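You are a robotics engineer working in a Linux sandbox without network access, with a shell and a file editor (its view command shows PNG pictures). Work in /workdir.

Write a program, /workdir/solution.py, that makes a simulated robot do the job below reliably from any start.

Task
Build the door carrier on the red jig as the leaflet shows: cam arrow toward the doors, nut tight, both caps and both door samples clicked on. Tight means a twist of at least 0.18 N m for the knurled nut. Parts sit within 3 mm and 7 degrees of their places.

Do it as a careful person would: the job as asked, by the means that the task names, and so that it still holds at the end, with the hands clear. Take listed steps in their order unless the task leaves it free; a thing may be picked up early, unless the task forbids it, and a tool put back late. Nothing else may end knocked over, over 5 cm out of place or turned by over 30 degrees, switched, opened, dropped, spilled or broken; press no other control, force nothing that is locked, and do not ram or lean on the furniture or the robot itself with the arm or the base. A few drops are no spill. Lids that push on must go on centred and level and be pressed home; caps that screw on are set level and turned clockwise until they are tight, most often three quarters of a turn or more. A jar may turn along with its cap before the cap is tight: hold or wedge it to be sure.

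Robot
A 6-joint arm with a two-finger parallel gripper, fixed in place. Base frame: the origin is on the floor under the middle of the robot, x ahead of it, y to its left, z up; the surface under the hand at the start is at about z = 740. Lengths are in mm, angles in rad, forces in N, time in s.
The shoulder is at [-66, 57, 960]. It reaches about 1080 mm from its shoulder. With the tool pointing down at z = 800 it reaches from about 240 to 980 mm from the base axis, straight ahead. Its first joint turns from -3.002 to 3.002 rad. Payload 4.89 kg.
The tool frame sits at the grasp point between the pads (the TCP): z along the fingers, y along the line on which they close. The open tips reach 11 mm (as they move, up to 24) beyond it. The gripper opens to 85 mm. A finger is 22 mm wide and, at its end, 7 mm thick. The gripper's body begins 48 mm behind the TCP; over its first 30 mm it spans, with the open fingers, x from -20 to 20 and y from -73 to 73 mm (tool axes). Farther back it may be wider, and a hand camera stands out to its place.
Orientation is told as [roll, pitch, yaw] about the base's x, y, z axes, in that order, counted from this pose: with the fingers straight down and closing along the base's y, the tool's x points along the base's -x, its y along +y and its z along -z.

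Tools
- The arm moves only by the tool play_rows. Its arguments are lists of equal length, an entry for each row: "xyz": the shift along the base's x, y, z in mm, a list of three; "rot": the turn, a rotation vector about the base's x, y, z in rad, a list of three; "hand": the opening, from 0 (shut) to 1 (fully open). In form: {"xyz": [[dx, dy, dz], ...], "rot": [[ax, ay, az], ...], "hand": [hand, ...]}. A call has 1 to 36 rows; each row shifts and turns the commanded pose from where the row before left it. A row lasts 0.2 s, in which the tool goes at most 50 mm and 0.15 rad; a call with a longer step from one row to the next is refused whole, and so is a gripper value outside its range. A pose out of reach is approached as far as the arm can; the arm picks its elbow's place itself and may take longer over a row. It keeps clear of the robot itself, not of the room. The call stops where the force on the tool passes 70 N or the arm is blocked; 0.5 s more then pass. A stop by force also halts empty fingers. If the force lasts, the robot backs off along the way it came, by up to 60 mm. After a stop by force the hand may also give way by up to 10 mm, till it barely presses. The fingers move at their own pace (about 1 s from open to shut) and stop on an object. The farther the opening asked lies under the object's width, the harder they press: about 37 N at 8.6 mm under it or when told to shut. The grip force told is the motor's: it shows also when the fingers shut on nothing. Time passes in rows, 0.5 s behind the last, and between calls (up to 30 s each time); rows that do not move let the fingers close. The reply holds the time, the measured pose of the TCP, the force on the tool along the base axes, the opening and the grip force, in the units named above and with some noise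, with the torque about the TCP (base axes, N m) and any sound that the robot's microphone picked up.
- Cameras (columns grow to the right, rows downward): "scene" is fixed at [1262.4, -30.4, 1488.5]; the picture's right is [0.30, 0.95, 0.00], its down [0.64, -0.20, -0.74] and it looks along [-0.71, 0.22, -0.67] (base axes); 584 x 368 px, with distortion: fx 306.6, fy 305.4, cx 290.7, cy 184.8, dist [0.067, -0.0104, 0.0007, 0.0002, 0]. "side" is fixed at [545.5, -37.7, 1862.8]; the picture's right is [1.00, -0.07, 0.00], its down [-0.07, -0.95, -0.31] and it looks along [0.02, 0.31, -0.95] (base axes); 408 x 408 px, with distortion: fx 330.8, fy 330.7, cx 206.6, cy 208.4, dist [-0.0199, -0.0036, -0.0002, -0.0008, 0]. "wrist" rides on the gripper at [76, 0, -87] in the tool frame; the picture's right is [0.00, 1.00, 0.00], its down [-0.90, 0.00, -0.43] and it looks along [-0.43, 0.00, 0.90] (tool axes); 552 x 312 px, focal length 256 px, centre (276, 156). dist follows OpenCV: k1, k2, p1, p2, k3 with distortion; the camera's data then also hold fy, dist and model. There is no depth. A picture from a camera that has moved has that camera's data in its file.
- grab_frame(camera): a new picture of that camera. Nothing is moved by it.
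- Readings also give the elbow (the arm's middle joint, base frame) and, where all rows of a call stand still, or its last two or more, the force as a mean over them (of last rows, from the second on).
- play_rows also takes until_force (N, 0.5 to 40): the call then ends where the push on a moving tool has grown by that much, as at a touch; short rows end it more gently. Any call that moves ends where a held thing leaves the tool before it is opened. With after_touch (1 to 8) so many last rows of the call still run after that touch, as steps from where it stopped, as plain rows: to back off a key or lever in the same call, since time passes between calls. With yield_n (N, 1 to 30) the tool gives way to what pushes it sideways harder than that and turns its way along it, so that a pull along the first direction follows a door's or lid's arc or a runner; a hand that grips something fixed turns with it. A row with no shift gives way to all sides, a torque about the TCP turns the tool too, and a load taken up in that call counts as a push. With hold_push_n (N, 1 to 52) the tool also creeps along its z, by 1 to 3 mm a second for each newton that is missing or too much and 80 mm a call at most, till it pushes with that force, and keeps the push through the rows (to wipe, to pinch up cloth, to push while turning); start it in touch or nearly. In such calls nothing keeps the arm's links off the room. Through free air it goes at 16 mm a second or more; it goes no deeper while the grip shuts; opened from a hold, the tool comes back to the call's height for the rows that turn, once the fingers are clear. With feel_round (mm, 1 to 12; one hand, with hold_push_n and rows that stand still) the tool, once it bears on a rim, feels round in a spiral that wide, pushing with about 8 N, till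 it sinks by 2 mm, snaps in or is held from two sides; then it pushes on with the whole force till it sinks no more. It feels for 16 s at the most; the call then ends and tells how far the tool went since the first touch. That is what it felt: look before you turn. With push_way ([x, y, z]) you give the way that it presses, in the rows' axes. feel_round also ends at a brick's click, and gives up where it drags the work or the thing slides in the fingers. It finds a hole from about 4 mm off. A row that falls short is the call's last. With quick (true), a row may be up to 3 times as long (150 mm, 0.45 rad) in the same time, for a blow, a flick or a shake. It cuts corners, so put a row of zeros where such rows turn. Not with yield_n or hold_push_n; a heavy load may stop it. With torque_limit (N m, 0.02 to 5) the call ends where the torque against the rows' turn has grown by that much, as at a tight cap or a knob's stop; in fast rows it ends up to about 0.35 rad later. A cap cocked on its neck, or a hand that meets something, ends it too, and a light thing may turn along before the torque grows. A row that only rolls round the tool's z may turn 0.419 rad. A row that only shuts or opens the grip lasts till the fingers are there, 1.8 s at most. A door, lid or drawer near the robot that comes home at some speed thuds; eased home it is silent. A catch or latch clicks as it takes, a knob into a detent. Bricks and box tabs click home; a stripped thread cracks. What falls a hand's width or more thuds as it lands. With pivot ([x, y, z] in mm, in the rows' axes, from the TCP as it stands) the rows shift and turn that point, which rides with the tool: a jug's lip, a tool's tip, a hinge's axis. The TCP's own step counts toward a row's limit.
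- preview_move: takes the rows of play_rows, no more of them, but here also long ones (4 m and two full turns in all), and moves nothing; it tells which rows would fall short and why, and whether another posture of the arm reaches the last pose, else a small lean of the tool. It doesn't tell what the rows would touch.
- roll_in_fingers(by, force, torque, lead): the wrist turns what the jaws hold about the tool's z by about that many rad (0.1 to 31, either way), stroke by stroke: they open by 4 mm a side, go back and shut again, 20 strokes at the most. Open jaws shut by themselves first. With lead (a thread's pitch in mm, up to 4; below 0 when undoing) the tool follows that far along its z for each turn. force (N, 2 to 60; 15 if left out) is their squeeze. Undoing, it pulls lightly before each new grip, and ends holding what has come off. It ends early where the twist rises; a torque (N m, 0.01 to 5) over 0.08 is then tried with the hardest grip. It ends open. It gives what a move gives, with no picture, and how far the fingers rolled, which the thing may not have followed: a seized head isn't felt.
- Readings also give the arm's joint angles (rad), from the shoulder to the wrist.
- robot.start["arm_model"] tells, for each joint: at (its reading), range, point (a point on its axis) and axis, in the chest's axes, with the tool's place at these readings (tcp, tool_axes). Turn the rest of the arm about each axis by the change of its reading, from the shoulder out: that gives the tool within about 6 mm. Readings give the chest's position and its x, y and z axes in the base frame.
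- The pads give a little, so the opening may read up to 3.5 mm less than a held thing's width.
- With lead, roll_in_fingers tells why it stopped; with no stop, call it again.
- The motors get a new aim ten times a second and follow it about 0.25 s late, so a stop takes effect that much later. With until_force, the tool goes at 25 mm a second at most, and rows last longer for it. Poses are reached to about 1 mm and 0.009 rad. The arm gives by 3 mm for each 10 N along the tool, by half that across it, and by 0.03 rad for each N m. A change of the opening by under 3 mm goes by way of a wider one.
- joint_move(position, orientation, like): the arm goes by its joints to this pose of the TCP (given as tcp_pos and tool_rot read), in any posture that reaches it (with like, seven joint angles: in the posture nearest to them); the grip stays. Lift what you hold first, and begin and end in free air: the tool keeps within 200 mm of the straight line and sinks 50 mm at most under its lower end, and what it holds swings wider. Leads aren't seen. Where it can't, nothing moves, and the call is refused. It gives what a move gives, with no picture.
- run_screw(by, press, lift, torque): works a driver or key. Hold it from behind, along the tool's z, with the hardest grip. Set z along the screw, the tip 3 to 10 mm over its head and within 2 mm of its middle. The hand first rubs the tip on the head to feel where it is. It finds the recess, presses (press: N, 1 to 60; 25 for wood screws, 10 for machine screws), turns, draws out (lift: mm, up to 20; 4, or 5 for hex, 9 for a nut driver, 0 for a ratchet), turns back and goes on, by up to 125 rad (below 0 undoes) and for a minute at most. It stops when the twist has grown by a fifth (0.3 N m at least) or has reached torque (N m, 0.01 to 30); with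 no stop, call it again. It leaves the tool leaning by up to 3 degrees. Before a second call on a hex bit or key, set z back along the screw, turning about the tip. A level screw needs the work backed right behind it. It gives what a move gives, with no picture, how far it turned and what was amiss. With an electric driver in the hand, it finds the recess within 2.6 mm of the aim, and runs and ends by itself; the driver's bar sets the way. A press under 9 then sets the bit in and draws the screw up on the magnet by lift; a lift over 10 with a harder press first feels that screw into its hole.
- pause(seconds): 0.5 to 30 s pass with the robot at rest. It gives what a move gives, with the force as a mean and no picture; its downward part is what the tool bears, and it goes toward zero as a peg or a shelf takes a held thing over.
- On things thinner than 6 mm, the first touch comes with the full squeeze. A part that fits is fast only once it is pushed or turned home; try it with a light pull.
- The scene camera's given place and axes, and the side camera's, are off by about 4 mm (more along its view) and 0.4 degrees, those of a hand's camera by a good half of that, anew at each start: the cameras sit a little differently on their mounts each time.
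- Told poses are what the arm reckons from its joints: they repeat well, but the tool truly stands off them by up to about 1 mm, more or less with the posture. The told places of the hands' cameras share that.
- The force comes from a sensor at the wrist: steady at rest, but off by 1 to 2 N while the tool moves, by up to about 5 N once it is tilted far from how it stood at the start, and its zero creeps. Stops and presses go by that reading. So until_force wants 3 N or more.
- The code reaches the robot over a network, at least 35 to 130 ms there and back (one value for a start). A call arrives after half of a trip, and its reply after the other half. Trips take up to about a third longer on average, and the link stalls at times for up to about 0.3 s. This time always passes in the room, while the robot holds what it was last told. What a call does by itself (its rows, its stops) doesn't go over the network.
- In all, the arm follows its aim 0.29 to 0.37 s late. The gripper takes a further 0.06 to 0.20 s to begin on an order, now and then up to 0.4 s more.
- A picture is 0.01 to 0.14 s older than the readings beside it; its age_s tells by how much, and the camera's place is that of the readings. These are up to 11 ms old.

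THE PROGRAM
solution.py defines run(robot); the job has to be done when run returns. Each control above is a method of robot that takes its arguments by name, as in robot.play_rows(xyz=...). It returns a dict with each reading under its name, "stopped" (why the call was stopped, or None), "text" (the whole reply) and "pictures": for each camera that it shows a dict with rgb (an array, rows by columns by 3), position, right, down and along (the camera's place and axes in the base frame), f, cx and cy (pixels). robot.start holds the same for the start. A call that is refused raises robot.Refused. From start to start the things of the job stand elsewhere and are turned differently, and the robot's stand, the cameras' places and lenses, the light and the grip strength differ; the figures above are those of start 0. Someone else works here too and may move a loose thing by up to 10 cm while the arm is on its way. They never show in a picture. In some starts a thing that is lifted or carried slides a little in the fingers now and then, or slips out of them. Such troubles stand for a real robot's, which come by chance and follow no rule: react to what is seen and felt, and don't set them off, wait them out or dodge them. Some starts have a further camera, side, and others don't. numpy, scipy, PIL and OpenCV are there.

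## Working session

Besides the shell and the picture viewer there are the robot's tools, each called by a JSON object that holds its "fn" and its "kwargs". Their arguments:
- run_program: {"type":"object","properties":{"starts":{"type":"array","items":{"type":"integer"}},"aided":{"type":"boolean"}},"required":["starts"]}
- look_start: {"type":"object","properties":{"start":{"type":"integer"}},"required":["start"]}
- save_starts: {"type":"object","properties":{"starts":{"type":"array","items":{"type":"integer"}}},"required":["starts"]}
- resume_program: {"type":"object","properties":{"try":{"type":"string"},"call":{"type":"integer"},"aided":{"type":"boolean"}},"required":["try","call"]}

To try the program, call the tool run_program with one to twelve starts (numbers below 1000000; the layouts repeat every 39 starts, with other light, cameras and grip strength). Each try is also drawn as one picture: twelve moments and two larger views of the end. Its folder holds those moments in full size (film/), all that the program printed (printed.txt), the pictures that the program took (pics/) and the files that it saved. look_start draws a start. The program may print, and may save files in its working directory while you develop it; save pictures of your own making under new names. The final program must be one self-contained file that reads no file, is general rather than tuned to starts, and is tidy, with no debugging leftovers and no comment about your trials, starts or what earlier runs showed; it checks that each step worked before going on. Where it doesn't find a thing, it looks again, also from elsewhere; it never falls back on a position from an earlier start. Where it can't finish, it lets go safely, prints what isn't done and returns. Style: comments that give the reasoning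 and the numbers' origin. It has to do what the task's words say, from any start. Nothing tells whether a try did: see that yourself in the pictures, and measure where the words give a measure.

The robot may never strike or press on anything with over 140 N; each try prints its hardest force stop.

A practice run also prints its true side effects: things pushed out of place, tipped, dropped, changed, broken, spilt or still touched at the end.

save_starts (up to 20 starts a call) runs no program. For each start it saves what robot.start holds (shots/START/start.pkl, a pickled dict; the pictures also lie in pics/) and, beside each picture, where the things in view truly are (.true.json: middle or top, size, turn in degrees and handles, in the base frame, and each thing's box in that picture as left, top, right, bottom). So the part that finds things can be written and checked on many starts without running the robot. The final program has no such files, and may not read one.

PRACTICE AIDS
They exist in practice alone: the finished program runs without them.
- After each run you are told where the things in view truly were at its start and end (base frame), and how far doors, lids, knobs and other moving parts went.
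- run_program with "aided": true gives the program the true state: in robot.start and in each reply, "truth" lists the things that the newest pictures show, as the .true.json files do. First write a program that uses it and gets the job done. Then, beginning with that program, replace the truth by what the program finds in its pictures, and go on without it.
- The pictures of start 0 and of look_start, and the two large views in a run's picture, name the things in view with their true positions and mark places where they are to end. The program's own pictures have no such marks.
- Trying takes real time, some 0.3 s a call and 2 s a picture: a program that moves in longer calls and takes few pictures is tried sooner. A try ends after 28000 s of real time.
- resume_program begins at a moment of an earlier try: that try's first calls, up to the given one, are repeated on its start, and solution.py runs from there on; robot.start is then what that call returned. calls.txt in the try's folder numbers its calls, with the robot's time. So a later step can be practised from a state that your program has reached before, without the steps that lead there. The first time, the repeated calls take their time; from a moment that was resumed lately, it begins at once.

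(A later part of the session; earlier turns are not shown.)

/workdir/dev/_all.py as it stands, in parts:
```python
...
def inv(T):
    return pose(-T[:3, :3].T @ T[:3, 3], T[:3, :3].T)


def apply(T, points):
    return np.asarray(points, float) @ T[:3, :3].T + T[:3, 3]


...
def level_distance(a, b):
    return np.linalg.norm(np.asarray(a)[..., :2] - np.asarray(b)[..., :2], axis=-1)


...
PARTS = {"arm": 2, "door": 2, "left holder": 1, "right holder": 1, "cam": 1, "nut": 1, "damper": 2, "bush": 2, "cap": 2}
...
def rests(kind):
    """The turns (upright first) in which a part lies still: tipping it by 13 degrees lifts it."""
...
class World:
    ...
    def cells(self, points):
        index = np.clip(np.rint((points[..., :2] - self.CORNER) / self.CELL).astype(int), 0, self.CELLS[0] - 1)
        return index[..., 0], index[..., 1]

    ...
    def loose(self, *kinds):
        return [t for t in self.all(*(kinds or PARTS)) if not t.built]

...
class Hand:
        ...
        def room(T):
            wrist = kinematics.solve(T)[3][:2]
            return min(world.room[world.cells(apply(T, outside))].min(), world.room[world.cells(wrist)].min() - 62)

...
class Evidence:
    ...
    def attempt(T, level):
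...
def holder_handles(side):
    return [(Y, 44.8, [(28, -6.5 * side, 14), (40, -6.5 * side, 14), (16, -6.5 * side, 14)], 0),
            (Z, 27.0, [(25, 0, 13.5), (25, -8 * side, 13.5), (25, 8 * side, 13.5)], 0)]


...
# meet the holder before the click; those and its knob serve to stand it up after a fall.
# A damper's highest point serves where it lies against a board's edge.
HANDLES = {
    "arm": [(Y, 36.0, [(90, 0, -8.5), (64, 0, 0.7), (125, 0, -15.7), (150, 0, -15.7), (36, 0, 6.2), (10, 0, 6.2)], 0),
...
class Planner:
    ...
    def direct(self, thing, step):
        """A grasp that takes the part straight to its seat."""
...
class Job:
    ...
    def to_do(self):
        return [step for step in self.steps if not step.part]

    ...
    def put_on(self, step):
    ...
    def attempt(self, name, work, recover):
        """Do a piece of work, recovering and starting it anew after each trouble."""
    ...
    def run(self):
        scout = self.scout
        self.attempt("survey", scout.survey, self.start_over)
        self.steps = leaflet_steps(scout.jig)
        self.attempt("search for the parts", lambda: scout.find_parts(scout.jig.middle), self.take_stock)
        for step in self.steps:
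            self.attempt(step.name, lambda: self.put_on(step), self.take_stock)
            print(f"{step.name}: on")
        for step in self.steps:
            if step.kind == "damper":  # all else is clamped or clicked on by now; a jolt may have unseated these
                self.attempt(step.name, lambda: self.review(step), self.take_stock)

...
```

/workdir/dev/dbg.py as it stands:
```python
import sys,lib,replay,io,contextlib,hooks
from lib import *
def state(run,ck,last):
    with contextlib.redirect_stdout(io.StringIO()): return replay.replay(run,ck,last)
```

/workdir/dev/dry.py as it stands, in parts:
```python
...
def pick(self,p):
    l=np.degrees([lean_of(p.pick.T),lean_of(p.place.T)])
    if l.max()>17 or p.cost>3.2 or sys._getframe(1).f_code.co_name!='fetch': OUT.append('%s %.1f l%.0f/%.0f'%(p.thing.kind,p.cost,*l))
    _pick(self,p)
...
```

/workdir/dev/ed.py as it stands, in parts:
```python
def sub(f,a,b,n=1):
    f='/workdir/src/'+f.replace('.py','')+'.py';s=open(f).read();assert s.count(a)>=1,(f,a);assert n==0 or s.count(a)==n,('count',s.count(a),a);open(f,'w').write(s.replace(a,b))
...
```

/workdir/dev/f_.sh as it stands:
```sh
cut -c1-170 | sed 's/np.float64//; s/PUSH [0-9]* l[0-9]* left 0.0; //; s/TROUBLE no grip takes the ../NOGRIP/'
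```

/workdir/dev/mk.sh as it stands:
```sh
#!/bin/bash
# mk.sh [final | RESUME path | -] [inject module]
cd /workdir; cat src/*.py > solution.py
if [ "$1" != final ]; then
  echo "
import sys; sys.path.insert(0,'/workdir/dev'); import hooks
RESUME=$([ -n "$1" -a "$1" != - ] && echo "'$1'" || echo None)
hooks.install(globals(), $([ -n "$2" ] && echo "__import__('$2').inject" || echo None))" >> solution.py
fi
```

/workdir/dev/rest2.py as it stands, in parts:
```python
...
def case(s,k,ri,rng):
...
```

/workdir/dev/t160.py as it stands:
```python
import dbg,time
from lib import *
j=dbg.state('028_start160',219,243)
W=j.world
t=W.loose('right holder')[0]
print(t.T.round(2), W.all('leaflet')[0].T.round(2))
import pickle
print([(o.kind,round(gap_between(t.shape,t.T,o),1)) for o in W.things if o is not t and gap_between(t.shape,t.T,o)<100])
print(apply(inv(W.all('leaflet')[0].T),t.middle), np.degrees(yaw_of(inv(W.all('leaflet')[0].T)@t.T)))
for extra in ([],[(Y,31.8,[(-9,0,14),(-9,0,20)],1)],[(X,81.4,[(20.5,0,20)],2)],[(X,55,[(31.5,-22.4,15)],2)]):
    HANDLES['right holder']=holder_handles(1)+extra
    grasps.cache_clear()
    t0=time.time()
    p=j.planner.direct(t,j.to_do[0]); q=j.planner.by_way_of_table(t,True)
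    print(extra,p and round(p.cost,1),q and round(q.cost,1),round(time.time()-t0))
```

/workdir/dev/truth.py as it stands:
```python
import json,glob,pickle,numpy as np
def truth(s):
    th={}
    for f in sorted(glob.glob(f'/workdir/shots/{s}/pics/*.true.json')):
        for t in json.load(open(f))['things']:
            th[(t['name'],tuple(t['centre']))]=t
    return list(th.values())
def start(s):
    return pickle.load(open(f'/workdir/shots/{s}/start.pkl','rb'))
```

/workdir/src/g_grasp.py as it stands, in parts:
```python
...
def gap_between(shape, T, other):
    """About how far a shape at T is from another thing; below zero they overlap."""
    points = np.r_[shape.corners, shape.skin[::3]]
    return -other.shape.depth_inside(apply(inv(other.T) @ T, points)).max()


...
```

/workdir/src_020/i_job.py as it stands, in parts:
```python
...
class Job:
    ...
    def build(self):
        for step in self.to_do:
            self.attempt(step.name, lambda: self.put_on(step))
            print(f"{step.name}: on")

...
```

```bash
cd /workdir/dev; export OMP_NUM_THREADS=1 OPENBLAS_NUM_THREADS=1; python - <<'E'
from ed import *
sub('i_job','''        for step in self.steps:
            self.attempt(step.name, lambda: self.put_on(step), self.take_stock)''','''        for step in self.to_do:
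            self.attempt(step.name, lambda: self.put_on(step), self.take_stock)''')
E
cat ed.py; python t160.py
```

```text
def sub(f,a,b,n=1):
    f='/workdir/src/'+f.replace('.py','')+'.py';s=open(f).read();assert s.count(a)>=1,(f,a);assert n==0 or s.count(a)==n,('count',s.count(a),a);open(f,'w').write(s.replace(a,b))
def cut(f,a,b,new):
    """replace from the start of a up to (not including) b; b=None: to the end"""
    f='/workdir/src/'+f.replace('.py','')+'.py';s=open(f).read();assert s.count(a)==1,(s.count(a),a);i=s.index(a);j=len(s) if b is None else s.index(b,i+1);open(f,'w').write(s[:i]+new+s[j:])
[[  0.81   0.59   0.   844.84]
 [ -0.59   0.81   0.   409.66]
 [  0.     0.     1.   740.  ]
 [  0.     0.     0.     1.  ]] [[  0.63   0.78   0.   736.67]
 [ -0.78   0.63   0.   576.35]
 [  0.     0.     1.   740.  ]
 [  0.     0.     0.     1.  ]]
[('jig', np.float64(68.8)), ('leaflet', np.float64(1.8)), ('right board', np.float64(24.8)), ('arm', np.float64(50.9)), ('bush', np.float64(63.4)), ('cap', np.float64(59.2))]
[219.02 -22.54  13.5 ] 14.742642039459431
[] None None 1
[(array([0., 1., 0.]), 31.8, [(-9, 0, 14), (-9, 0, 20)], 1)] 4.0 3.9 1
[(array([1., 0., 0.]), 81.4, [(20.5, 0, 20)], 2)] 2.3 2.3 1
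[(array([1., 0., 0.]), 55, [(31.5, -22.4, 15)], 2)] 3.1 3.1 1
```

View /workdir/runs/028_start160/pics/239_wrist.png

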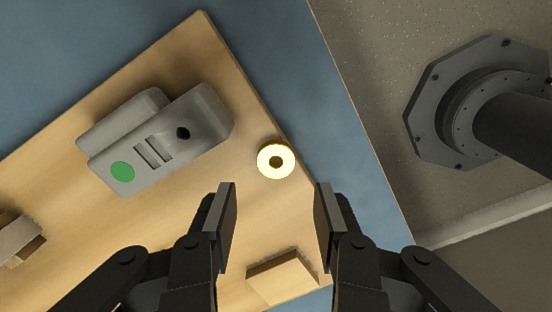

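```bash
cd /workdir/dev; export OMP_NUM_THREADS=1 OPENBLAS_NUM_THREADS=1; python - <<'E'
from ed import *
sub('g_grasp','''            (Z, 27.0, [(25, 0, 13.5), (25, -8 * side, 13.5), (25, 8 * side, 13.5)], 0)]
''','''            (Z, 27.0, [(25, 0, 13.5), (25, -8 * side, 13.5), (25, 8 * side, 13.5)], 0),
            (Y, 31.8, [(-9, 0, 14), (-9, 0, 20)], 2), (X, 55.0, [(31.5, -26 * side, 15)], 3),
            (X, 81.4, [(20.5, 0, 20)], 4)]
''')
sub('g_grasp','''# A damper's highest point serves where it lies against a board's edge.
''','''# A damper's highest point, and a holder's ends, serve where the part lies against something.
''')
E
python - <<'E'
import dbg,time
from lib import *
j=dbg.state('028_start160',219,243)
t=j.world.loose('right holder')[0]
p=j.planner.direct(t,j.to_do[0]);print(p.cost,p.grasp.width,p.grasp.G.round(2),p.pick.opening)
for k in PARTS: print(k,[r[2,:3].round(1).tolist() for r in rests(k)])
E
cat dry.py | head -80
```

```text
3.5329861936656295 55.0 [[  0.    -1.     0.    31.5 ]
 [ -1.    -0.     0.   -30.  ]
 [  0.    -0.    -1.    24.91]
 [  0.     0.     0.     1.  ]] 68.0
arm [[0.0, 0.0, 1.0], [0.1, 0.0, -1.0], [-1.0, 0.0, 0.0], [0.0, 1.0, 0.0], [0.0, -1.0, 0.0]]
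door [[0.0, 0.0, 1.0], [0.0, 0.9, -0.3], [0.0, -0.9, 0.5], [0.0, 0.0, -1.0], [0.7, -0.7, 0.0], [-0.7, -0.7, 0.0]]
left holder [[0.0, 0.0, 1.0], [0.0, 1.0, 0.0], [0.0, -1.0, 0.0], [0.0, 0.0, -1.0], [1.0, 0.0, 0.0], [-1.0, 0.0, 0.0]]
right holder [[0.0, 0.0, 1.0], [0.0, 1.0, 0.0], [0.0, -1.0, 0.0], [0.0, 0.0, -1.0], [1.0, 0.0, 0.0], [-1.0, 0.0, 0.0]]
cam [[0.0, 0.0, 1.0], [-0.6, -0.8, 0.0], [-0.6, 0.8, 0.0], [1.0, 0.1, 0.0], [0.0, 0.0, -1.0]]
nut [[0.0, 0.0, 1.0], [-0.9, 0.5, 0.0]]
damper [[0.0, 0.0, 1.0], [0.0, 1.0, 0.0], [1.0, 0.0, 0.0], [0.0, 0.0, -1.0], [0.0, -1.0, 0.0]]
bush [[0.0, 0.0, 1.0], [-1.0, 0.1, 0.0]]
cap [[0.0, 0.0, 1.0], [0.6, 0.8, 0.0], [0.0, 0.0, -1.0]]
"""logic test: kinematic robot, perception replaced by the truth"""
import lib
from aid import *
import truth as tr
WORLDS=pickle.load(open('/workdir/dev/worlds.pkl','rb'))
class Dry:
    class Refused(Exception): pass
    def __init__(s,n):
        s.start=dict(tr.start(n));s.T=pose(s.start['tcp_pos'],DOWN);s.t=0;s.op=85.;s.worst={};s.where=''
    def reply(s,stopped=None,heard=None):
        return dict(stopped=stopped,heard=heard,text='',time=s.t,tcp_pos=list(s.T[:3,3]),tool_rot=list(Rotation.from_matrix(s.T[:3,:3]@DOWN).as_euler('xyz')),contact_force=[0,0,0],moment=[0,0,0],opening=s.op,finger_force=0)
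    def play_rows(s,xyz,rot,hand,**k):
        assert len(xyz)<=36
        H=s.job.hand;W=H.world;st=[f.name for f in traceback.extract_stack()];where=[n for n in st if n in('pick','take_hold','lay_down','line_up','insert','push_home','tighten','make_room','put_on','look_at','stand_clear')][-1]
        op=85*hand[-1]
        if where=='take_hold' and st[-4]=='set_opening' and 'let_go' not in st: s.op=op+12 if op else 11.8
        elif not H.held: s.op=op
        for d,w in zip(xyz,rot):
            assert np.linalg.norm(d)<=50 and np.linalg.norm(w)<=.15,(d,w)
            s.T=pose(s.T[:3,3]+d,pose(turn=w)[:3,:3]@s.T[:3,:3]);s.t+=max(.2,np.linalg.norm(d)/25*('until_force' in k))
            if W.kinematics.solve(s.T)[0]<-6: s.worst['reach '+where]=W.kinematics.solve(s.T)[0]
            if 'go' in st:
                g=W.clearance(s.T,hand_boxes(s.op),[H.held],5)
                if H.held: g=min([g]+[gap_between(H.held.shape,s.T@H.grip,t) for t in W.things if t is not H.held and np.linalg.norm(t.middle-s.T[:3,3])<t.shape.radius+H.held.shape.radius+60])
                if g<0: s.worst[where+str(H.held and H.held.kind)]=round(g,1)
        s.t+=.7
        if where=='push_home' and 'touch' in st: s.T=shifted(s.T,-unit(np.array(xyz[0]))*(11.5 if H.held.kind=='nut' else 3));return s.reply('touch','snap')
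        if where=='lay_down' and 'touch' in st: s.T=shifted(s.T,Z*2);return s.reply('touch')
        return s.reply()
    def roll_in_fingers(s,**k):
        s.T=shifted(s.T,-8.5*Z);s.op+=8;return s.reply('rose to the torque')
    def grab_frame(s,camera):
        C=s.T@HAND_CAMERA
        return dict(pictures={'wrist':dict(rgb=np.zeros((312,552,3),np.uint8),position=C[:3,3],right=C[:3,0],down=C[:3,1],along=C[:3,2],f=256.,cx=276.,cy=156.)})
lib.refit=lambda world,thing,views,sigma,**k: Fit(thing.T.copy(),.8,100)
def inspect(self,t):
    v=self.hand.look_at(t.middle,170,rad(25),None,t);v2=v and self.hand.look_at(t.middle,150,rad(38),None,t,[v])
    if not v2: OUT.append('NOVIEW '+t.kind)
    t.doubtful=False;return 1
Scout.inspect=inspect;Scout.refind=lambda self,t: False
_lay=Job.lay_down
def lay(self,visit=None):
    t=self.hand.held;_lay(self,visit);up=comes_to_rest(t.kind,t.T[2,:3])
    R=pose(turn=turn_between(t.T[:3,:3]@up,Z))@t.T;t.T=t.shape.lying(R,*apply(t.T,t.shape.centre)[:2],752 if t.shape.lowest(t.T)>748 else 740);t.level=True
    if t.kind in TWO_FACED and t.T[2,2]<0: t.T=t.T@pose(2*t.shape.centre,X*np.pi)
    OUT.append('>table t%.0f'%np.degrees(tilt_of(t.T)))
Job.lay_down=lay
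_pick=Job.pick
def pick(self,p):
    l=np.degrees([lean_of(p.pick.T),lean_of(p.place.T)])
    if l.max()>17 or p.cost>3.2 or sys._getframe(1).f_code.co_name!='fetch': OUT.append('%s %.1f l%.0f/%.0f'%(p.thing.kind,p.cost,*l))
    _pick(self,p)
Job.pick=pick
_push=Planner.push
def push(self,steps):
    r=_push(self,steps)
    if r: OUT.append('PUSH %.0f l%.0f left %.1f'%(np.linalg.norm(r[0]),np.degrees(lean_of(r[1])),self.crowding(steps,shifted(self.world.all('jig')[0].T,r[0]))))
    elif self.crowding(steps[:1],self.world.all('jig')[0].T)>1: OUT.append('CROWDED')
    return r
Planner.push=push
_wo=Planner.way_out
def wo(self,back):
    r=_wo(self,back)
    if r.any(): OUT.append('out %s%s'%(r.round().astype(int).tolist(),"B" if (r==back).all() else ''))
    return r
Planner.way_out=wo
def setup(s):
    r=Dry(s);j=r.job=Job(r);W=j.world;th,top,room=WORLDS[s];W.top,W.room=top.astype(np.float32),room.astype(np.float32)-35
    for k,T,l in th: W.things.append(Thing(k,T.copy()));W.things[-1].level=l;W.things[-1].doubtful=SHAPES[k].radius<40
    if os.environ.get('PERT'):
        rng=np.random.default_rng(int(os.environ['PERT'])*100+s);out=float(os.environ.get('OUT',0))
        for t in W.things:
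            if t.shape.radius<40 and t.level: t.T=nudged(t.T,np.r_[rng.normal(0,1,2)+out*unit(t.middle[:2]),0,0,0,rng.normal(0,.02)],t.middle,np.eye(3))
    j.scout.jig=W.all('jig')[0];j.steps=leaflet_steps(j.scout.jig)
    for k,n in PARTS.items():
        while len(W.all(k))<n: t=Thing(k,np.eye(4));t.T=flat(*j.planner.free_spots(t)[0].at);W.things.append(t)
    return r,j
OUT=[]
if __name__=='__main__':
  for s in map(int,sys.argv[1:]):
```

```bash
cd /workdir/dev; export OMP_NUM_THREADS=1 OPENBLAS_NUM_THREADS=1; (timeout 560 python rest2.py 8 0,1,3 "range(0,39,1)" > /tmp/h8.txt 2>&1 &  timeout 560 python rest2.py 12 0,1,2 "range(0,39,2)" > /tmp/d12.txt 2>&1; wait); wc -l /tmp/h8.txt /tmp/d12.txt; grep -h TROUBLE /tmp/h8.txt /tmp/d12.txt | bash f_.sh; grep -h Error /tmp/h8.txt /tmp/d12.txt
```

```text
  117 /tmp/h8.txt
   60 /tmp/d12.txt
  177 total
16 right holder [0. 0. 1.] NOGRIP   | cpu5
16 right holder [0. 1. 0.] NOGRIP   | cpu2
34 door [ 0.  -0.9  0.5] NOGRIP   | cpu0
```

```bash
cd /workdir/dev; export OMP_NUM_THREADS=1 OPENBLAS_NUM_THREADS=1; diff -r ../src_024 ../src | grep -c '^[<>]'; sed -n 6,14p ../src/g_grasp.py; cat > t.py <<'E'
from rest2 import *
for s,k,ri in ((16,8,0),(16,8,1),(34,12,2)):
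    r,j,st,t=case(s,k,ri,np.random.default_rng(s));W=j.world
    print(s,t.kind,t.middle,j.hand.kinematics.foot,level_distance(t.middle,j.hand.kinematics.foot),[(o.kind,round(gap_between(t.shape,t.T,o),1)) for o in W.things if o is not t and gap_between(t.shape,t.T,o)<60],W.room[W.cells(t.middle)],apply(inv(j.scout.jig.T),t.middle))
E
python t.py
```

```text
79

def holder_handles(side):
    return [(Y, 44.8, [(28, -6.5 * side, 14), (40, -6.5 * side, 14), (16, -6.5 * side, 14)], 0),
            (Z, 27.0, [(25, 0, 13.5), (25, -8 * side, 13.5), (25, 8 * side, 13.5)], 0),
            (Y, 31.8, [(-9, 0, 14), (-9, 0, 20)], 2), (X, 55.0, [(31.5, -26 * side, 15)], 3),
            (X, 81.4, [(20.5, 0, 20)], 4)]


# Opposite faces to grip: closing axis, width, points between them (the best first), and a
16 right holder [815.32 -21.87 764.5 ] [ 60.1   0.  960.1] 755.5334306707458 [('jig', np.float64(0.1)), ('arm', np.float64(40.0))] 570.0 [ -23.85 -100.19   24.5 ]
16 right holder [813.68 -23.79 773.4 ] [ 60.1   0.  960.1] 753.9578526262324 [('jig', np.float64(0.1)), ('arm', np.float64(44.2)), ('arm', np.float64(22.4)), ('cam', np.float64(57.0))] 570.0 [-25.66 -98.43  33.4 ]
34 door [455.5  970.27 758.72] [ 60.    0.1 960. ] 1047.6899130099334 [('left board', np.float64(26.1))] 127.0 [ 502.2  -256.13   18.13]
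```

```bash
cd /workdir/dev; export OMP_NUM_THREADS=1 OPENBLAS_NUM_THREADS=1; ( (for a in "3 0,1" "4 0,4" "5 0,1"; do timeout 180 python rest2.py $a "range(0,39,2)"; done) > /tmp/a.txt 2>&1 &  (for a in "7 0" "11 0,1,2" "1 0"; do timeout 180 python rest2.py $a "range(1,39,2)"; done) > /tmp/b.txt 2>&1; wait); wc -l /tmp/a.txt /tmp/b.txt; grep -h TROUBLE /tmp/a.txt /tmp/b.txt | bash f_.sh; grep -h Error /tmp/a.txt /tmp/b.txt; bash mk.sh
```

```text
 120 /tmp/a.txt
  83 /tmp/b.txt
 203 total
30 cam [0. 0. 1.] NOGRIP   | cpu9
34 cam [0. 0. 1.] NOGRIP   | cpu0
30 cam [ 0.  0. -1.] NOGRIP   | cpu5
34 cam [ 0.  0. -1.] NOGRIP   | cpu0
31 cap [0.6 0.8 0. ] NOGRIP   | cpu3
31 arm [0. 0. 1.] NOGRIP   | cpu3
```

```bash
cd /workdir/dev; export OMP_NUM_THREADS=1 OPENBLAS_NUM_THREADS=1; cat > t.py <<'E'
from rest2 import *
for s,k,ri in ((30,4,0),(34,4,0),(31,11,1),(31,1,0)):
    r,j,st,t=case(s,k,ri,np.random.default_rng(s));W=j.world
    print(s,t.kind,t.middle,level_distance(t.middle,j.hand.kinematics.foot),[(o.kind,round(gap_between(t.shape,t.T,o),1)) for o in W.things if o is not t and gap_between(t.shape,t.T,o)<60],W.room[W.cells(t.middle)],apply(inv(j.scout.jig.T),t.middle))
E
python t.py
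```

```text
30 cam [534.2  494.61 756.6 ] 685.2027871925093 [('jig', np.float64(-0.0)), ('arm', np.float64(55.0))] 540.0 [  37.9  -113.57   16.85]
34 cam [582.73 956.11 746.  ] 1089.5860453593696 [('left board', np.float64(27.6)), ('door', np.float64(37.9))] 228.0 [ 399.33 -332.33    5.33]
31 cap [364.72 644.13 749.85] 712.4348142227079 [('jig', np.float64(13.6)), ('arm', np.float64(58.0)), ('left board', np.float64(23.2))] 398.0 [-187.68 -127.68   10.1 ]
31 arm [475.57 656.5  779.8 ] 776.8600013067578 [('jig', np.float64(-0.0)), ('left board', np.float64(54.3)), ('leaflet', np.float64(48.8))] 445.0 [-118.04  -40.55   40.05]
```

{"fn": "run_program", "kwargs": {"starts": [195,196,201,203,204,212,215,216,218,220,221,224]}}

```text
start 195: the program ran to its end; ended at 930 s after 355 calls; force stops 0; side effects: none; picture: runs/029_start195/film.png
truly, at the start (base frame, mm): carrier jig middle [587.0, 389.0, 809.0], turned -45.0 degrees; carrier arm middle [337.0, 492.0, 791.0], turned -134.0 degrees; damper middle [247.0, 524.0, 761.0], turned 36.0 degrees; pivot bush middle [221.0, 778.0, 744.0], turned -43.0 degrees; left door holder middle [180.0, 552.0, 765.0], turned 136.0 degrees; carrier arm middle [685.0, 147.0, 791.0], turned -135.0 degrees; damper middle [847.0, 25.0, 760.0], turned 112.0 degrees; pivot bush middle [880.0, 324.0, 744.0], turned 163.0 degrees; right door holder middle [746.0, -10.0, 765.0], turned 135.0 degrees; cam middle [479.0, 639.0, 757.0], turned -81.0 degrees; pivot cap middle [289.0, 573.0, 759.0], turned 97.0 degrees; door sample middle [335.0, 679.0, 802.0], turned -134.0 degrees; pivot cap middle [523.0, 162.0, 747.0], turned -51.0 degrees; door sample middle [872.0, 147.0, 802.0], turned 45.0 degrees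; knurled nut middle [933.0, 75.0, 747.0], turned 121.0 degrees; parts board middle [306.0, 574.0, 762.0], turned -44.0 degrees
truly, at the end (base frame, mm): carrier jig middle [587.0, 389.0, 809.0], turned -45.0 degrees; carrier arm middle [490.0, 425.0, 847.0], turned 180.0 degrees; damper middle [682.0, 429.0, 849.0], turned -45.0 degrees; pivot bush middle [400.0, 425.0, 835.0], turned -43.0 degrees; left door holder middle [406.0, 404.0, 852.0], turned 0.0 degrees; carrier arm middle [622.0, 293.0, 847.0], turned -90.0 degrees; damper middle [627.0, 484.0, 849.0], turned 136.0 degrees; pivot bush middle [622.0, 203.0, 835.0], turned -135.0 degrees; right door holder middle [601.0, 209.0, 852.0], turned -90.0 degrees; cam middle [618.0, 419.0, 859.0], turned -45.0 degrees; pivot cap middle [400.0, 425.0, 874.0], turned -173.0 degrees; door sample middle [399.0, 347.0, 814.0], turned 0.0 degrees; pivot cap middle [622.0, 202.0, 874.0], turned -51.0 degrees; door sample middle [544.0, 203.0, 814.0], turned -90.0 degrees; knurled nut middle [622.0, 424.0, 872.0], turned 7.0 degrees; leaflet middle [763.0, 580.0, 873.0], turned -44.0 degrees
The door carrier is built.
cpu 75

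start 196: the program ran to its end; ended at 922 s after 349 calls; force stops 0; side effects: none; picture: runs/029_start196/film.png
truly, at the start (base frame, mm): carrier jig middle [555.0, 528.0, 809.0], turned -45.0 degrees; carrier arm middle [345.0, 628.0, 791.0], turned -135.0 degrees; damper middle [195.0, 799.0, 749.0], turned 77.0 degrees; pivot bush middle [334.0, 683.0, 756.0], turned 116.0 degrees; left door holder middle [188.0, 690.0, 765.0], turned 135.0 degrees; carrier arm middle [685.0, 289.0, 791.0], turned -135.0 degrees; damper middle [939.0, 213.0, 749.0], turned 69.0 degrees; pivot bush middle [813.0, 502.0, 744.0], turned 33.0 degrees; right door holder middle [746.0, 132.0, 765.0], turned 135.0 degrees; cam middle [214.0, 609.0, 758.0], turned 134.0 degrees; pivot cap middle [441.0, 742.0, 759.0], turned 25.0 degrees; door sample middle [345.0, 815.0, 802.0], turned -135.0 degrees; pivot cap middle [639.0, 335.0, 747.0], turned -133.0 degrees; door sample middle [872.0, 288.0, 802.0], turned 45.0 degrees; knurled nut middle [573.0, 267.0, 747.0], turned -54.0 degrees; parts board middle [315.0, 711.0, 762.0], turned -45.0 degrees
truly, at the end (base frame, mm): carrier jig middle [555.0, 528.0, 809.0], turned -45.0 degrees; carrier arm middle [458.0, 564.0, 847.0], turned 180.0 degrees; damper middle [594.0, 623.0, 849.0], turned 135.0 degrees; pivot bush middle [368.0, 564.0, 835.0], turned 111.0 degrees; left door holder middle [374.0, 543.0, 852.0], turned 0.0 degrees; carrier arm middle [590.0, 431.0, 847.0], turned -90.0 degrees; damper middle [650.0, 566.0, 849.0], turned -44.0 degrees; pivot bush middle [589.0, 341.0, 835.0], turned 63.0 degrees; right door holder middle [568.0, 347.0, 852.0], turned -92.0 degrees; cam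 middle [585.0, 559.0, 859.0], turned -45.0 degrees; pivot cap middle [367.0, 564.0, 874.0], turned 86.0 degrees; door sample middle [368.0, 486.0, 814.0], turned 0.0 degrees; pivot cap middle [589.0, 340.0, 874.0], turned -95.0 degrees; door sample middle [511.0, 342.0, 814.0], turned -92.0 degrees; knurled nut middle [590.0, 563.0, 872.0], turned 7.0 degrees; leaflet middle [783.0, 761.0, 873.0], turned -54.0 degrees
The door carrier is built.
cpu 81

start 201: the program ran to its end; ended at 958 s after 343 calls; force stops 0; side effects: none; picture: runs/029_start201/film.png
truly, at the start (base frame, mm): carrier jig middle [552.0, 425.0, 809.0], turned -45.0 degrees; carrier arm middle [312.0, 504.0, 791.0], turned -133.0 degrees; damper middle [116.0, 674.0, 749.0], turned 111.0 degrees; pivot bush middle [217.0, 770.0, 744.0], turned 122.0 degrees; left door holder middle [153.0, 561.0, 765.0], turned 137.0 degrees; carrier arm middle [659.0, 198.0, 791.0], turned -138.0 degrees; damper middle [519.0, 93.0, 749.0], turned 155.0 degrees; pivot bush middle [739.0, 301.0, 756.0], turned -157.0 degrees; right door holder middle [711.0, 38.0, 765.0], turned 132.0 degrees; cam middle [402.0, 668.0, 758.0], turned -48.0 degrees; pivot cap middle [410.0, 363.0, 747.0], turned 81.0 degrees; door sample middle [306.0, 691.0, 802.0], turned -133.0 degrees; pivot cap middle [633.0, 79.0, 759.0], turned -103.0 degrees; door sample middle [846.0, 187.0, 802.0], turned 42.0 degrees; knurled nut middle [821.0, 13.0, 747.0], turned -38.0 degrees; parts board middle [279.0, 586.0, 762.0], turned -43.0 degrees
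truly, at the end (base frame, mm): carrier jig middle [551.0, 424.0, 809.0], turned -45.0 degrees; carrier arm middle [455.0, 459.0, 847.0], turned -180.0 degrees; damper middle [590.0, 519.0, 849.0], turned 134.0 degrees; pivot bush middle [365.0, 459.0, 835.0], turned 122.0 degrees; left door holder middle [371.0, 438.0, 852.0], turned 0.0 degrees; carrier arm middle [587.0, 327.0, 847.0], turned -90.0 degrees; damper middle [646.0, 464.0, 849.0], turned -45.0 degrees; right door holder middle [567.0, 244.0, 852.0], turned -89.0 degrees; cam middle [581.0, 455.0, 859.0], turned -45.0 degrees; pivot cap middle [365.0, 459.0, 874.0], turned -129.0 degrees; door sample middle [365.0, 381.0, 814.0], turned 0.0 degrees; pivot cap middle [588.0, 237.0, 874.0], turned -104.0 degrees; door sample middle [509.0, 236.0, 814.0], turned -89.0 degrees; knurled nut middle [586.0, 459.0, 872.0], turned 1.0 degrees; leaflet middle [740.0, 652.0, 873.0], turned -51.0 degrees; parts board middle [279.0, 586.0, 762.0], turned -43.0 degrees
truly, parts that move: brown mailer front wall turns from 90 (shut) to 0 (open) degrees: 0 at the start, 0 to 0 on the way, 0 at the end
The door carrier is built.
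cpu 76

start 203: the program ran to its end; ended at 957 s after 352 calls; force stops 0; side effects: none; picture: runs/029_start203/film.png
truly, at the start (base frame, mm): carrier jig middle [552.0, 425.0, 809.0], turned -45.0 degrees; carrier arm middle [318.0, 516.0, 791.0], turned -136.0 degrees; damper middle [115.0, 654.0, 749.0], turned -2.0 degrees; pivot bush middle [286.0, 793.0, 744.0], turned -151.0 degrees; left door holder middle [162.0, 580.0, 765.0], turned 134.0 degrees; carrier arm middle [633.0, 183.0, 791.0], turned -136.0 degrees; damper middle [727.0, -41.0, 749.0], turned -77.0 degrees; pivot bush middle [820.0, 331.0, 744.0], turned -11.0 degrees; right door holder middle [692.0, 25.0, 765.0], turned 134.0 degrees; cam middle [190.0, 779.0, 746.0], turned -159.0 degrees; pivot cap middle [378.0, 762.0, 747.0], turned 40.0 degrees; door sample middle [320.0, 703.0, 802.0], turned -136.0 degrees; pivot cap middle [792.0, 267.0, 759.0], turned 32.0 degrees; door sample middle [820.0, 179.0, 802.0], turned 44.0 degrees; knurled nut middle [591.0, 55.0, 759.0], turned -44.0 degrees; parts board middle [715.0, 151.0, 762.0], turned -46.0 degrees
truly, at the end (base frame, mm): carrier jig middle [552.0, 425.0, 809.0], turned -45.0 degrees; carrier arm middle [455.0, 460.0, 847.0], turned 180.0 degrees; damper middle [590.0, 519.0, 849.0], turned 135.0 degrees; pivot bush middle [365.0, 461.0, 835.0], turned 74.0 degrees; left door holder middle [371.0, 439.0, 852.0], turned -1.0 degrees; carrier arm middle [587.0, 328.0, 847.0], turned -90.0 degrees; damper middle [647.0, 464.0, 849.0], turned -45.0 degrees; pivot bush middle [588.0, 238.0, 835.0], turned -13.0 degrees; right door holder middle [567.0, 245.0, 852.0], turned -90.0 degrees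; cam middle [582.0, 455.0, 859.0], turned -45.0 degrees; pivot cap middle [364.0, 461.0, 874.0], turned 132.0 degrees; door sample middle [364.0, 382.0, 814.0], turned -1.0 degrees; pivot cap middle [588.0, 238.0, 874.0], turned 76.0 degrees; door sample middle [510.0, 238.0, 814.0], turned -90.0 degrees; knurled nut middle [587.0, 460.0, 872.0], turned -5.0 degrees; leaflet middle [728.0, 639.0, 873.0], turned -59.0 degrees
The door carrier is built.
cpu 80

start 204: the program ran to its end; ended at 1013 s after 373 calls; force stops 0; side effects: none; picture: runs/029_start204/film.png
truly, at the start (base frame, mm): carrier jig middle [587.0, 460.0, 809.0], turned -45.0 degrees; carrier arm middle [349.0, 538.0, 791.0], turned -134.0 degrees; damper middle [459.0, 314.0, 749.0], turned -90.0 degrees; pivot bush middle [91.0, 636.0, 744.0], turned 6.0 degrees; left door holder middle [191.0, 596.0, 765.0], turned 136.0 degrees; carrier arm middle [685.0, 218.0, 791.0], turned -135.0 degrees; damper middle [640.0, 37.0, 749.0], turned -67.0 degrees; pivot bush middle [970.0, 133.0, 744.0], turned -62.0 degrees; right door holder middle [746.0, 61.0, 765.0], turned 135.0 degrees; cam middle [557.0, 811.0, 746.0], turned 92.0 degrees; pivot cap middle [363.0, 419.0, 747.0], turned 116.0 degrees; door sample middle [345.0, 725.0, 802.0], turned -134.0 degrees; pivot cap middle [813.0, 409.0, 747.0], turned 141.0 degrees; door sample middle [872.0, 217.0, 802.0], turned 45.0 degrees; knurled nut middle [837.0, 30.0, 747.0], turned -23.0 degrees
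truly, at the end (base frame, mm): carrier jig middle [585.0, 459.0, 809.0], turned -44.0 degrees; carrier arm middle [487.0, 493.0, 847.0], turned -179.0 degrees; damper middle [623.0, 554.0, 849.0], turned 136.0 degrees; pivot bush middle [397.0, 492.0, 835.0], turned 8.0 degrees; left door holder middle [404.0, 472.0, 852.0], turned 2.0 degrees; carrier arm middle [621.0, 364.0, 847.0], turned -89.0 degrees; damper middle [679.0, 500.0, 849.0], turned -43.0 degrees; pivot bush middle [623.0, 274.0, 835.0], turned 14.0 degrees; right door holder middle [601.0, 280.0, 852.0], turned -90.0 degrees; cam middle [615.0, 490.0, 859.0], turned -44.0 degrees; pivot cap middle [397.0, 492.0, 874.0], turned 177.0 degrees; door sample middle [399.0, 414.0, 814.0], turned 2.0 degrees; pivot cap middle [622.0, 273.0, 874.0], turned 134.0 degrees; door sample middle [544.0, 274.0, 814.0], turned -90.0 degrees; knurled nut middle [619.0, 495.0, 872.0], turned 21.0 degrees; leaflet middle [833.0, 611.0, 873.0], turned -45.0 degrees
The door carrier is built.
cpu 76

start 212: the program ran to its end; ended at 946 s after 368 calls; force stops 0; side effects: none; picture: runs/029_start212/film.png
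truly, at the start (base frame, mm): carrier jig middle [552.0, 495.0, 809.0], turned -45.0 degrees; carrier arm middle [288.0, 615.0, 791.0], turned -139.0 degrees; damper middle [142.0, 602.0, 761.0], turned -37.0 degrees; pivot bush middle [512.0, 312.0, 744.0], turned 107.0 degrees; left door holder middle [137.0, 689.0, 765.0], turned 131.0 degrees; carrier arm middle [649.0, 253.0, 791.0], turned -135.0 degrees; damper middle [468.0, 228.0, 749.0], turned -174.0 degrees; pivot bush middle [754.0, 40.0, 744.0], turned 29.0 degrees; right door holder middle [711.0, 97.0, 765.0], turned 135.0 degrees; cam middle [427.0, 730.0, 758.0], turned 77.0 degrees; pivot cap middle [306.0, 408.0, 747.0], turned 5.0 degrees; door sample middle [302.0, 802.0, 802.0], turned -139.0 degrees; pivot cap middle [844.0, 361.0, 747.0], turned -117.0 degrees; door sample middle [836.0, 253.0, 802.0], turned 45.0 degrees; knurled nut middle [915.0, 173.0, 747.0], turned 11.0 degrees
truly, at the end (base frame, mm): carrier jig middle [552.0, 495.0, 809.0], turned -45.0 degrees; carrier arm middle [455.0, 531.0, 847.0], turned 180.0 degrees; damper middle [591.0, 590.0, 849.0], turned 135.0 degrees; pivot bush middle [365.0, 532.0, 835.0], turned 93.0 degrees; left door holder middle [371.0, 511.0, 852.0], turned 1.0 degrees; carrier arm middle [587.0, 398.0, 847.0], turned -90.0 degrees; damper middle [647.0, 534.0, 849.0], turned -45.0 degrees; pivot bush middle [587.0, 308.0, 835.0], turned 15.0 degrees; right door holder middle [565.0, 315.0, 852.0], turned -91.0 degrees; cam middle [583.0, 526.0, 859.0], turned -45.0 degrees; pivot cap middle [365.0, 532.0, 874.0], turned 65.0 degrees; door sample middle [366.0, 453.0, 814.0], turned 1.0 degrees; pivot cap middle [586.0, 308.0, 874.0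], turned -139.0 degrees; door sample middle [508.0, 310.0, 814.0], turned -91.0 degrees; knurled nut middle [587.0, 530.0, 872.0], turned 6.0 degrees; leaflet middle [812.0, 632.0, 873.0], turned -47.0 degrees
left holder: the left holder slipped out of the fingers
The door carrier is built.
cpu 82

start 215: the program ran to its end; ended at 980 s after 353 calls; force stops 0; side effects: none; picture: runs/029_start215/film.png
truly, at the start (base frame, mm): carrier jig middle [478.0, 486.0, 809.0], turned -56.0 degrees; carrier arm middle [242.0, 597.0, 791.0], turned -132.0 degrees; damper middle [-11.0, 636.0, 749.0], turned 28.0 degrees; pivot bush middle [472.0, 831.0, 744.0], turned -116.0 degrees; left door holder middle [82.0, 652.0, 765.0], turned 138.0 degrees; carrier arm middle [579.0, 253.0, 791.0], turned -135.0 degrees; damper middle [734.0, 97.0, 749.0], turned 77.0 degrees; pivot bush middle [526.0, 93.0, 744.0], turned 2.0 degrees; right door holder middle [640.0, 97.0, 765.0], turned 135.0 degrees; cam middle [335.0, 741.0, 758.0], turned 48.0 degrees; pivot cap middle [385.0, 708.0, 759.0], turned -137.0 degrees; door sample middle [233.0, 784.0, 802.0], turned -132.0 degrees; pivot cap middle [785.0, 369.0, 747.0], turned -54.0 degrees; door sample middle [765.0, 253.0, 802.0], turned 45.0 degrees; knurled nut middle [795.0, 178.0, 754.0], turned 47.0 degrees; parts board middle [207.0, 678.0, 762.0], turned -42.0 degrees
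truly, at the end (base frame, mm): carrier jig middle [477.0, 484.0, 809.0], turned -56.0 degrees; carrier arm middle [388.0, 538.0, 847.0], turned 168.0 degrees; damper middle [533.0, 569.0, 849.0], turned 124.0 degrees; left door holder middle [302.0, 534.0, 852.0], turned -12.0 degrees; carrier arm middle [491.0, 382.0, 847.0], turned -102.0 degrees; damper middle [577.0, 504.0, 849.0], turned -56.0 degrees; pivot bush middle [473.0, 294.0, 835.0], turned 32.0 degrees; right door holder middle [454.0, 305.0, 852.0], turned -103.0 degrees; cam middle [512.0, 507.0, 859.0], turned -56.0 degrees; pivot cap middle [300.0, 556.0, 874.0], turned -51.0 degrees; door sample middle [285.0, 479.0, 814.0], turned -12.0 degrees; pivot cap middle [473.0, 293.0, 874.0], turned -74.0 degrees; door sample middle [397.0, 311.0, 814.0], turned -103.0 degrees; knurled nut middle [518.0, 511.0, 872.0], turned 98.0 degrees; leaflet middle [712.0, 644.0, 873.0], turned -44.0 degrees
The door carrier is built.
cpu 79

start 216: the program ran to its end; ended at 932 s after 345 calls; force stops 0; side effects: none; picture: runs/029_start216/film.png
truly, at the start (base frame, mm): carrier jig middle [623.0, 354.0, 809.0], turned -45.0 degrees; carrier arm middle [372.0, 434.0, 791.0], turned -138.0 degrees; damper middle [202.0, 617.0, 749.0], turned -36.0 degrees; pivot bush middle [620.0, 673.0, 744.0], turned -117.0 degrees; left door holder middle [218.0, 502.0, 765.0], turned 132.0 degrees; carrier arm middle [716.0, 119.0, 791.0], turned -136.0 degrees; damper middle [810.0, 127.0, 761.0], turned -138.0 degrees; pivot bush middle [561.0, 188.0, 744.0], turned 104.0 degrees; right door holder middle [775.0, -38.0, 765.0], turned 134.0 degrees; cam middle [413.0, 276.0, 746.0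], turned -148.0 degrees; pivot cap middle [218.0, 427.0, 759.0], turned -52.0 degrees; door sample middle [380.0, 621.0, 802.0], turned -138.0 degrees; pivot cap middle [861.0, -48.0, 747.0], turned -78.0 degrees; door sample middle [903.0, 116.0, 802.0], turned 44.0 degrees; knurled nut middle [842.0, 20.0, 759.0], turned -122.0 degrees; parts board middle [345.0, 518.0, 762.0], turned -48.0 degrees
truly, at the end (base frame, mm): carrier jig middle [623.0, 354.0, 809.0], turned -45.0 degrees; carrier arm middle [525.0, 390.0, 847.0], turned 180.0 degrees; damper middle [661.0, 449.0, 849.0], turned 135.0 degrees; left door holder middle [442.0, 369.0, 852.0], turned 1.0 degrees; carrier arm middle [658.0, 257.0, 847.0], turned -90.0 degrees; damper middle [717.0, 393.0, 849.0], turned -45.0 degrees; pivot bush middle [658.0, 167.0, 835.0], turned -165.0 degrees; right door holder middle [637.0, 173.0, 852.0], turned -89.0 degrees; cam middle [653.0, 384.0, 859.0], turned -45.0 degrees; pivot cap middle [435.0, 390.0, 874.0], turned 15.0 degrees; door sample middle [436.0, 312.0, 814.0], turned 1.0 degrees; pivot cap middle [658.0, 166.0, 874.0], turned -47.0 degrees; door sample middle [580.0, 165.0, 814.0], turned -89.0 degrees; knurled nut middle [658.0, 389.0, 872.0], turned -147.0 degrees; leaflet middle [890.0, 454.0, 873.0], turned -38.0 degrees
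The door carrier is built.
cpu 69

start 218: the program ran to its end; ended at 982 s after 373 calls; force stops 0; side effects: none; picture: runs/029_start218/film.png
truly, at the start (base frame, mm): carrier jig middle [552.0, 566.0, 809.0], turned -45.0 degrees; carrier arm middle [295.0, 704.0, 791.0], turned -143.0 degrees; damper middle [362.0, 451.0, 749.0], turned 82.0 degrees; pivot bush middle [184.0, 713.0, 756.0], turned 153.0 degrees; left door holder middle [148.0, 787.0, 765.0], turned 127.0 degrees; carrier arm middle [649.0, 324.0, 791.0], turned -135.0 degrees; damper middle [862.0, 449.0, 749.0], turned -43.0 degrees; pivot bush middle [585.0, 164.0, 744.0], turned -80.0 degrees; right door holder middle [711.0, 167.0, 765.0], turned 135.0 degrees; cam middle [428.0, 826.0, 758.0], turned 141.0 degrees; pivot cap middle [263.0, 474.0, 747.0], turned 119.0 degrees; door sample middle [320.0, 889.0, 802.0], turned -143.0 degrees; pivot cap middle [746.0, 117.0, 747.0], turned 92.0 degrees; door sample middle [836.0, 324.0, 802.0], turned 45.0 degrees; knurled nut middle [763.0, 426.0, 759.0], turned -171.0 degrees
truly, at the end (base frame, mm): carrier jig middle [552.0, 566.0, 809.0], turned -45.0 degrees; carrier arm middle [455.0, 602.0, 847.0], turned 180.0 degrees; damper middle [647.0, 605.0, 849.0], turned -44.0 degrees; pivot bush middle [365.0, 602.0, 835.0], turned 133.0 degrees; left door holder middle [371.0, 581.0, 852.0], turned 0.0 degrees; carrier arm middle [587.0, 470.0, 847.0], turned -90.0 degrees; damper middle [591.0, 661.0, 849.0], turned 134.0 degrees; pivot bush middle [588.0, 380.0, 835.0], turned -65.0 degrees; right door holder middle [567.0, 386.0, 852.0], turned -90.0 degrees; cam middle [582.0, 597.0, 859.0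], turned -45.0 degrees; pivot cap middle [365.0, 602.0, 874.0], turned -166.0 degrees; door sample middle [365.0, 524.0, 814.0], turned 0.0 degrees; pivot cap middle [588.0, 380.0, 874.0], turned 159.0 degrees; door sample middle [509.0, 380.0, 814.0], turned -90.0 degrees; knurled nut middle [587.0, 601.0, 872.0], turned -111.0 degrees; leaflet middle [770.0, 771.0, 873.0], turned -35.0 degrees
left bush: the bush slipped out of the fingers
The door carrier is built.
cpu 81

start 220: the program ran to its end; ended at 926 s after 344 calls; force stops 0; side effects: none; picture: runs/029_start220/film.png
truly, at the start (base frame, mm): carrier jig middle [587.0, 389.0, 809.0], turned -45.0 degrees; carrier arm middle [345.0, 487.0, 791.0], turned -135.0 degrees; damper middle [513.0, 605.0, 762.0], turned -139.0 degrees; pivot bush middle [524.0, 161.0, 744.0], turned 21.0 degrees; left door holder middle [188.0, 548.0, 765.0], turned 135.0 degrees; carrier arm middle [685.0, 147.0, 791.0], turned -135.0 degrees; damper middle [941.0, 89.0, 749.0], turned -149.0 degrees; pivot bush middle [857.0, 312.0, 744.0], turned 48.0 degrees; right door holder middle [746.0, -10.0, 765.0], turned 135.0 degrees; cam middle [445.0, 626.0, 758.0], turned 45.0 degrees; door sample middle [345.0, 674.0, 802.0], turned -135.0 degrees; pivot cap middle [774.0, 281.0, 759.0], turned 110.0 degrees; door sample middle [872.0, 147.0, 802.0], turned 45.0 degrees; knurled nut middle [627.0, -9.0, 747.0], turned -96.0 degrees; parts board middle [315.0, 569.0, 762.0], turned -45.0 degrees
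truly, at the end (base frame, mm): carrier jig middle [587.0, 389.0, 809.0], turned -45.0 degrees; carrier arm middle [490.0, 425.0, 847.0], turned 180.0 degrees; damper middle [626.0, 484.0, 849.0], turned 136.0 degrees; pivot bush middle [400.0, 426.0, 835.0], turned 19.0 degrees; left door holder middle [406.0, 404.0, 852.0], turned 0.0 degrees; carrier arm middle [622.0, 293.0, 847.0], turned -90.0 degrees; damper middle [683.0, 428.0, 849.0], turned -45.0 degrees; pivot bush middle [622.0, 203.0, 835.0], turned 138.0 degrees; right door holder middle [601.0, 210.0, 852.0], turned -90.0 degrees; cam middle [617.0, 419.0, 859.0], turned -45.0 degrees; pivot cap middle [400.0, 425.0, 874.0], turned -103.0 degrees; door sample middle [401.0, 347.0, 814.0], turned 0.0 degrees; pivot cap middle [622.0, 203.0, 874.0], turned 111.0 degrees; door sample middle [543.0, 203.0, 814.0], turned -90.0 degrees; knurled nut middle [622.0, 424.0, 872.0], turned -146.0 degrees; leaflet middle [691.0, 651.0, 873.0], turned -43.0 degrees
The door carrier is built.
cpu 90

start 221: the program ran to its end; ended at 949 s after 350 calls; force stops 0; side effects: none; picture: runs/029_start221/film.png
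truly, at the start (base frame, mm): carrier jig middle [481.0, 496.0, 809.0], turned -45.0 degrees; carrier arm middle [239.0, 593.0, 791.0], turned -135.0 degrees; damper middle [145.0, 479.0, 749.0], turned 123.0 degrees; pivot bush middle [255.0, 460.0, 744.0], turned 149.0 degrees; left door holder middle [82.0, 654.0, 765.0], turned 135.0 degrees; carrier arm middle [578.0, 254.0, 791.0], turned -135.0 degrees; damper middle [475.0, 238.0, 749.0], turned -108.0 degrees; pivot bush middle [764.0, 463.0, 744.0], turned 62.0 degrees; right door holder middle [640.0, 97.0, 765.0], turned 135.0 degrees; cam middle [358.0, 862.0, 746.0], turned -100.0 degrees; pivot cap middle [191.0, 706.0, 759.0], turned -39.0 degrees; door sample middle [238.0, 780.0, 802.0], turned -135.0 degrees; pivot cap middle [843.0, 210.0, 747.0], turned 132.0 degrees; door sample middle [765.0, 253.0, 802.0], turned 45.0 degrees; knurled nut middle [772.0, 92.0, 747.0], turned 169.0 degrees; parts board middle [661.0, 223.0, 762.0], turned -45.0 degrees
truly, at the end (base frame, mm): carrier jig middle [481.0, 496.0, 809.0], turned -45.0 degrees; carrier arm middle [384.0, 531.0, 847.0], turned 180.0 degrees; damper middle [575.0, 534.0, 849.0], turned -45.0 degrees; pivot bush middle [294.0, 531.0, 835.0], turned -136.0 degrees; left door holder middle [300.0, 510.0, 852.0], turned 0.0 degrees; carrier arm middle [516.0, 399.0, 847.0], turned -90.0 degrees; damper middle [519.0, 591.0, 849.0], turned 136.0 degrees; pivot bush middle [516.0, 309.0, 835.0], turned 152.0 degrees; right door holder middle [495.0, 316.0, 852.0], turned -91.0 degrees; cam middle [511.0, 526.0, 859.0], turned -45.0 degrees; pivot cap middle [294.0, 531.0, 874.0], turned -69.0 degrees; door sample middle [293.0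, 453.0, 814.0], turned 0.0 degrees; pivot cap middle [515.0, 309.0, 874.0], turned 19.0 degrees; door sample middle [437.0, 310.0, 814.0], turned -91.0 degrees; knurled nut middle [516.0, 531.0, 872.0], turned -133.0 degrees; leaflet middle [619.0, 729.0, 873.0], turned -41.0 degrees
The door carrier is built.
cpu 79

start 224: the program ran to its end; ended at 894 s after 350 calls; force stops 0; side effects: none; picture: runs/029_start224/film.png
truly, at the start (base frame, mm): carrier jig middle [623.0, 425.0, 809.0], turned -45.0 degrees; carrier arm middle [355.0, 522.0, 791.0], turned -136.0 degrees; damper middle [473.0, 737.0, 749.0], turned -42.0 degrees; pivot bush middle [546.0, 674.0, 744.0], turned 109.0 degrees; left door holder middle [199.0, 585.0, 765.0], turned 134.0 degrees; carrier arm middle [733.0, 136.0, 791.0], turned -133.0 degrees; damper middle [815.0, 150.0, 761.0], turned 53.0 degrees; pivot bush middle [545.0, 191.0, 744.0], turned 155.0 degrees; right door holder middle [801.0, -18.0, 765.0], turned 137.0 degrees; cam middle [228.0, 507.0, 758.0], turned -21.0 degrees; pivot cap middle [393.0, 385.0, 747.0], turned -79.0 degrees; door sample middle [356.0, 709.0, 802.0], turned -136.0 degrees; pivot cap middle [590.0, 151.0, 747.0], turned -21.0 degrees; door sample middle [920.0, 142.0, 802.0], turned 47.0 degrees; knurled nut middle [925.0, 22.0, 747.0], turned -82.0 degrees; parts board middle [325.0, 605.0, 762.0], turned -46.0 degrees
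truly, at the end (base frame, mm): carrier jig middle [623.0, 425.0, 809.0], turned -45.0 degrees; carrier arm middle [525.0, 460.0, 847.0], turned 180.0 degrees; damper middle [661.0, 519.0, 849.0], turned 136.0 degrees; pivot bush middle [435.0, 461.0, 835.0], turned 108.0 degrees; left door holder middle [441.0, 440.0, 852.0], turned 0.0 degrees; carrier arm middle [657.0, 328.0, 847.0], turned -90.0 degrees; damper middle [718.0, 463.0, 849.0], turned -45.0 degrees; pivot bush middle [657.0, 238.0, 835.0], turned -115.0 degrees; right door holder middle [636.0, 244.0, 852.0], turned -90.0 degrees; cam middle [653.0, 455.0, 859.0], turned -45.0 degrees; pivot cap middle [435.0, 461.0, 874.0], turned 40.0 degrees; door sample middle [435.0, 382.0, 814.0], turned 0.0 degrees; pivot cap middle [657.0, 238.0, 874.0], turned -36.0 degrees; door sample middle [579.0, 237.0, 814.0], turned -90.0 degrees; knurled nut middle [658.0, 460.0, 872.0], turned -56.0 degrees; leaflet middle [744.0, 708.0, 873.0], turned -42.0 degrees
The door carrier is built.
cpu 74
```

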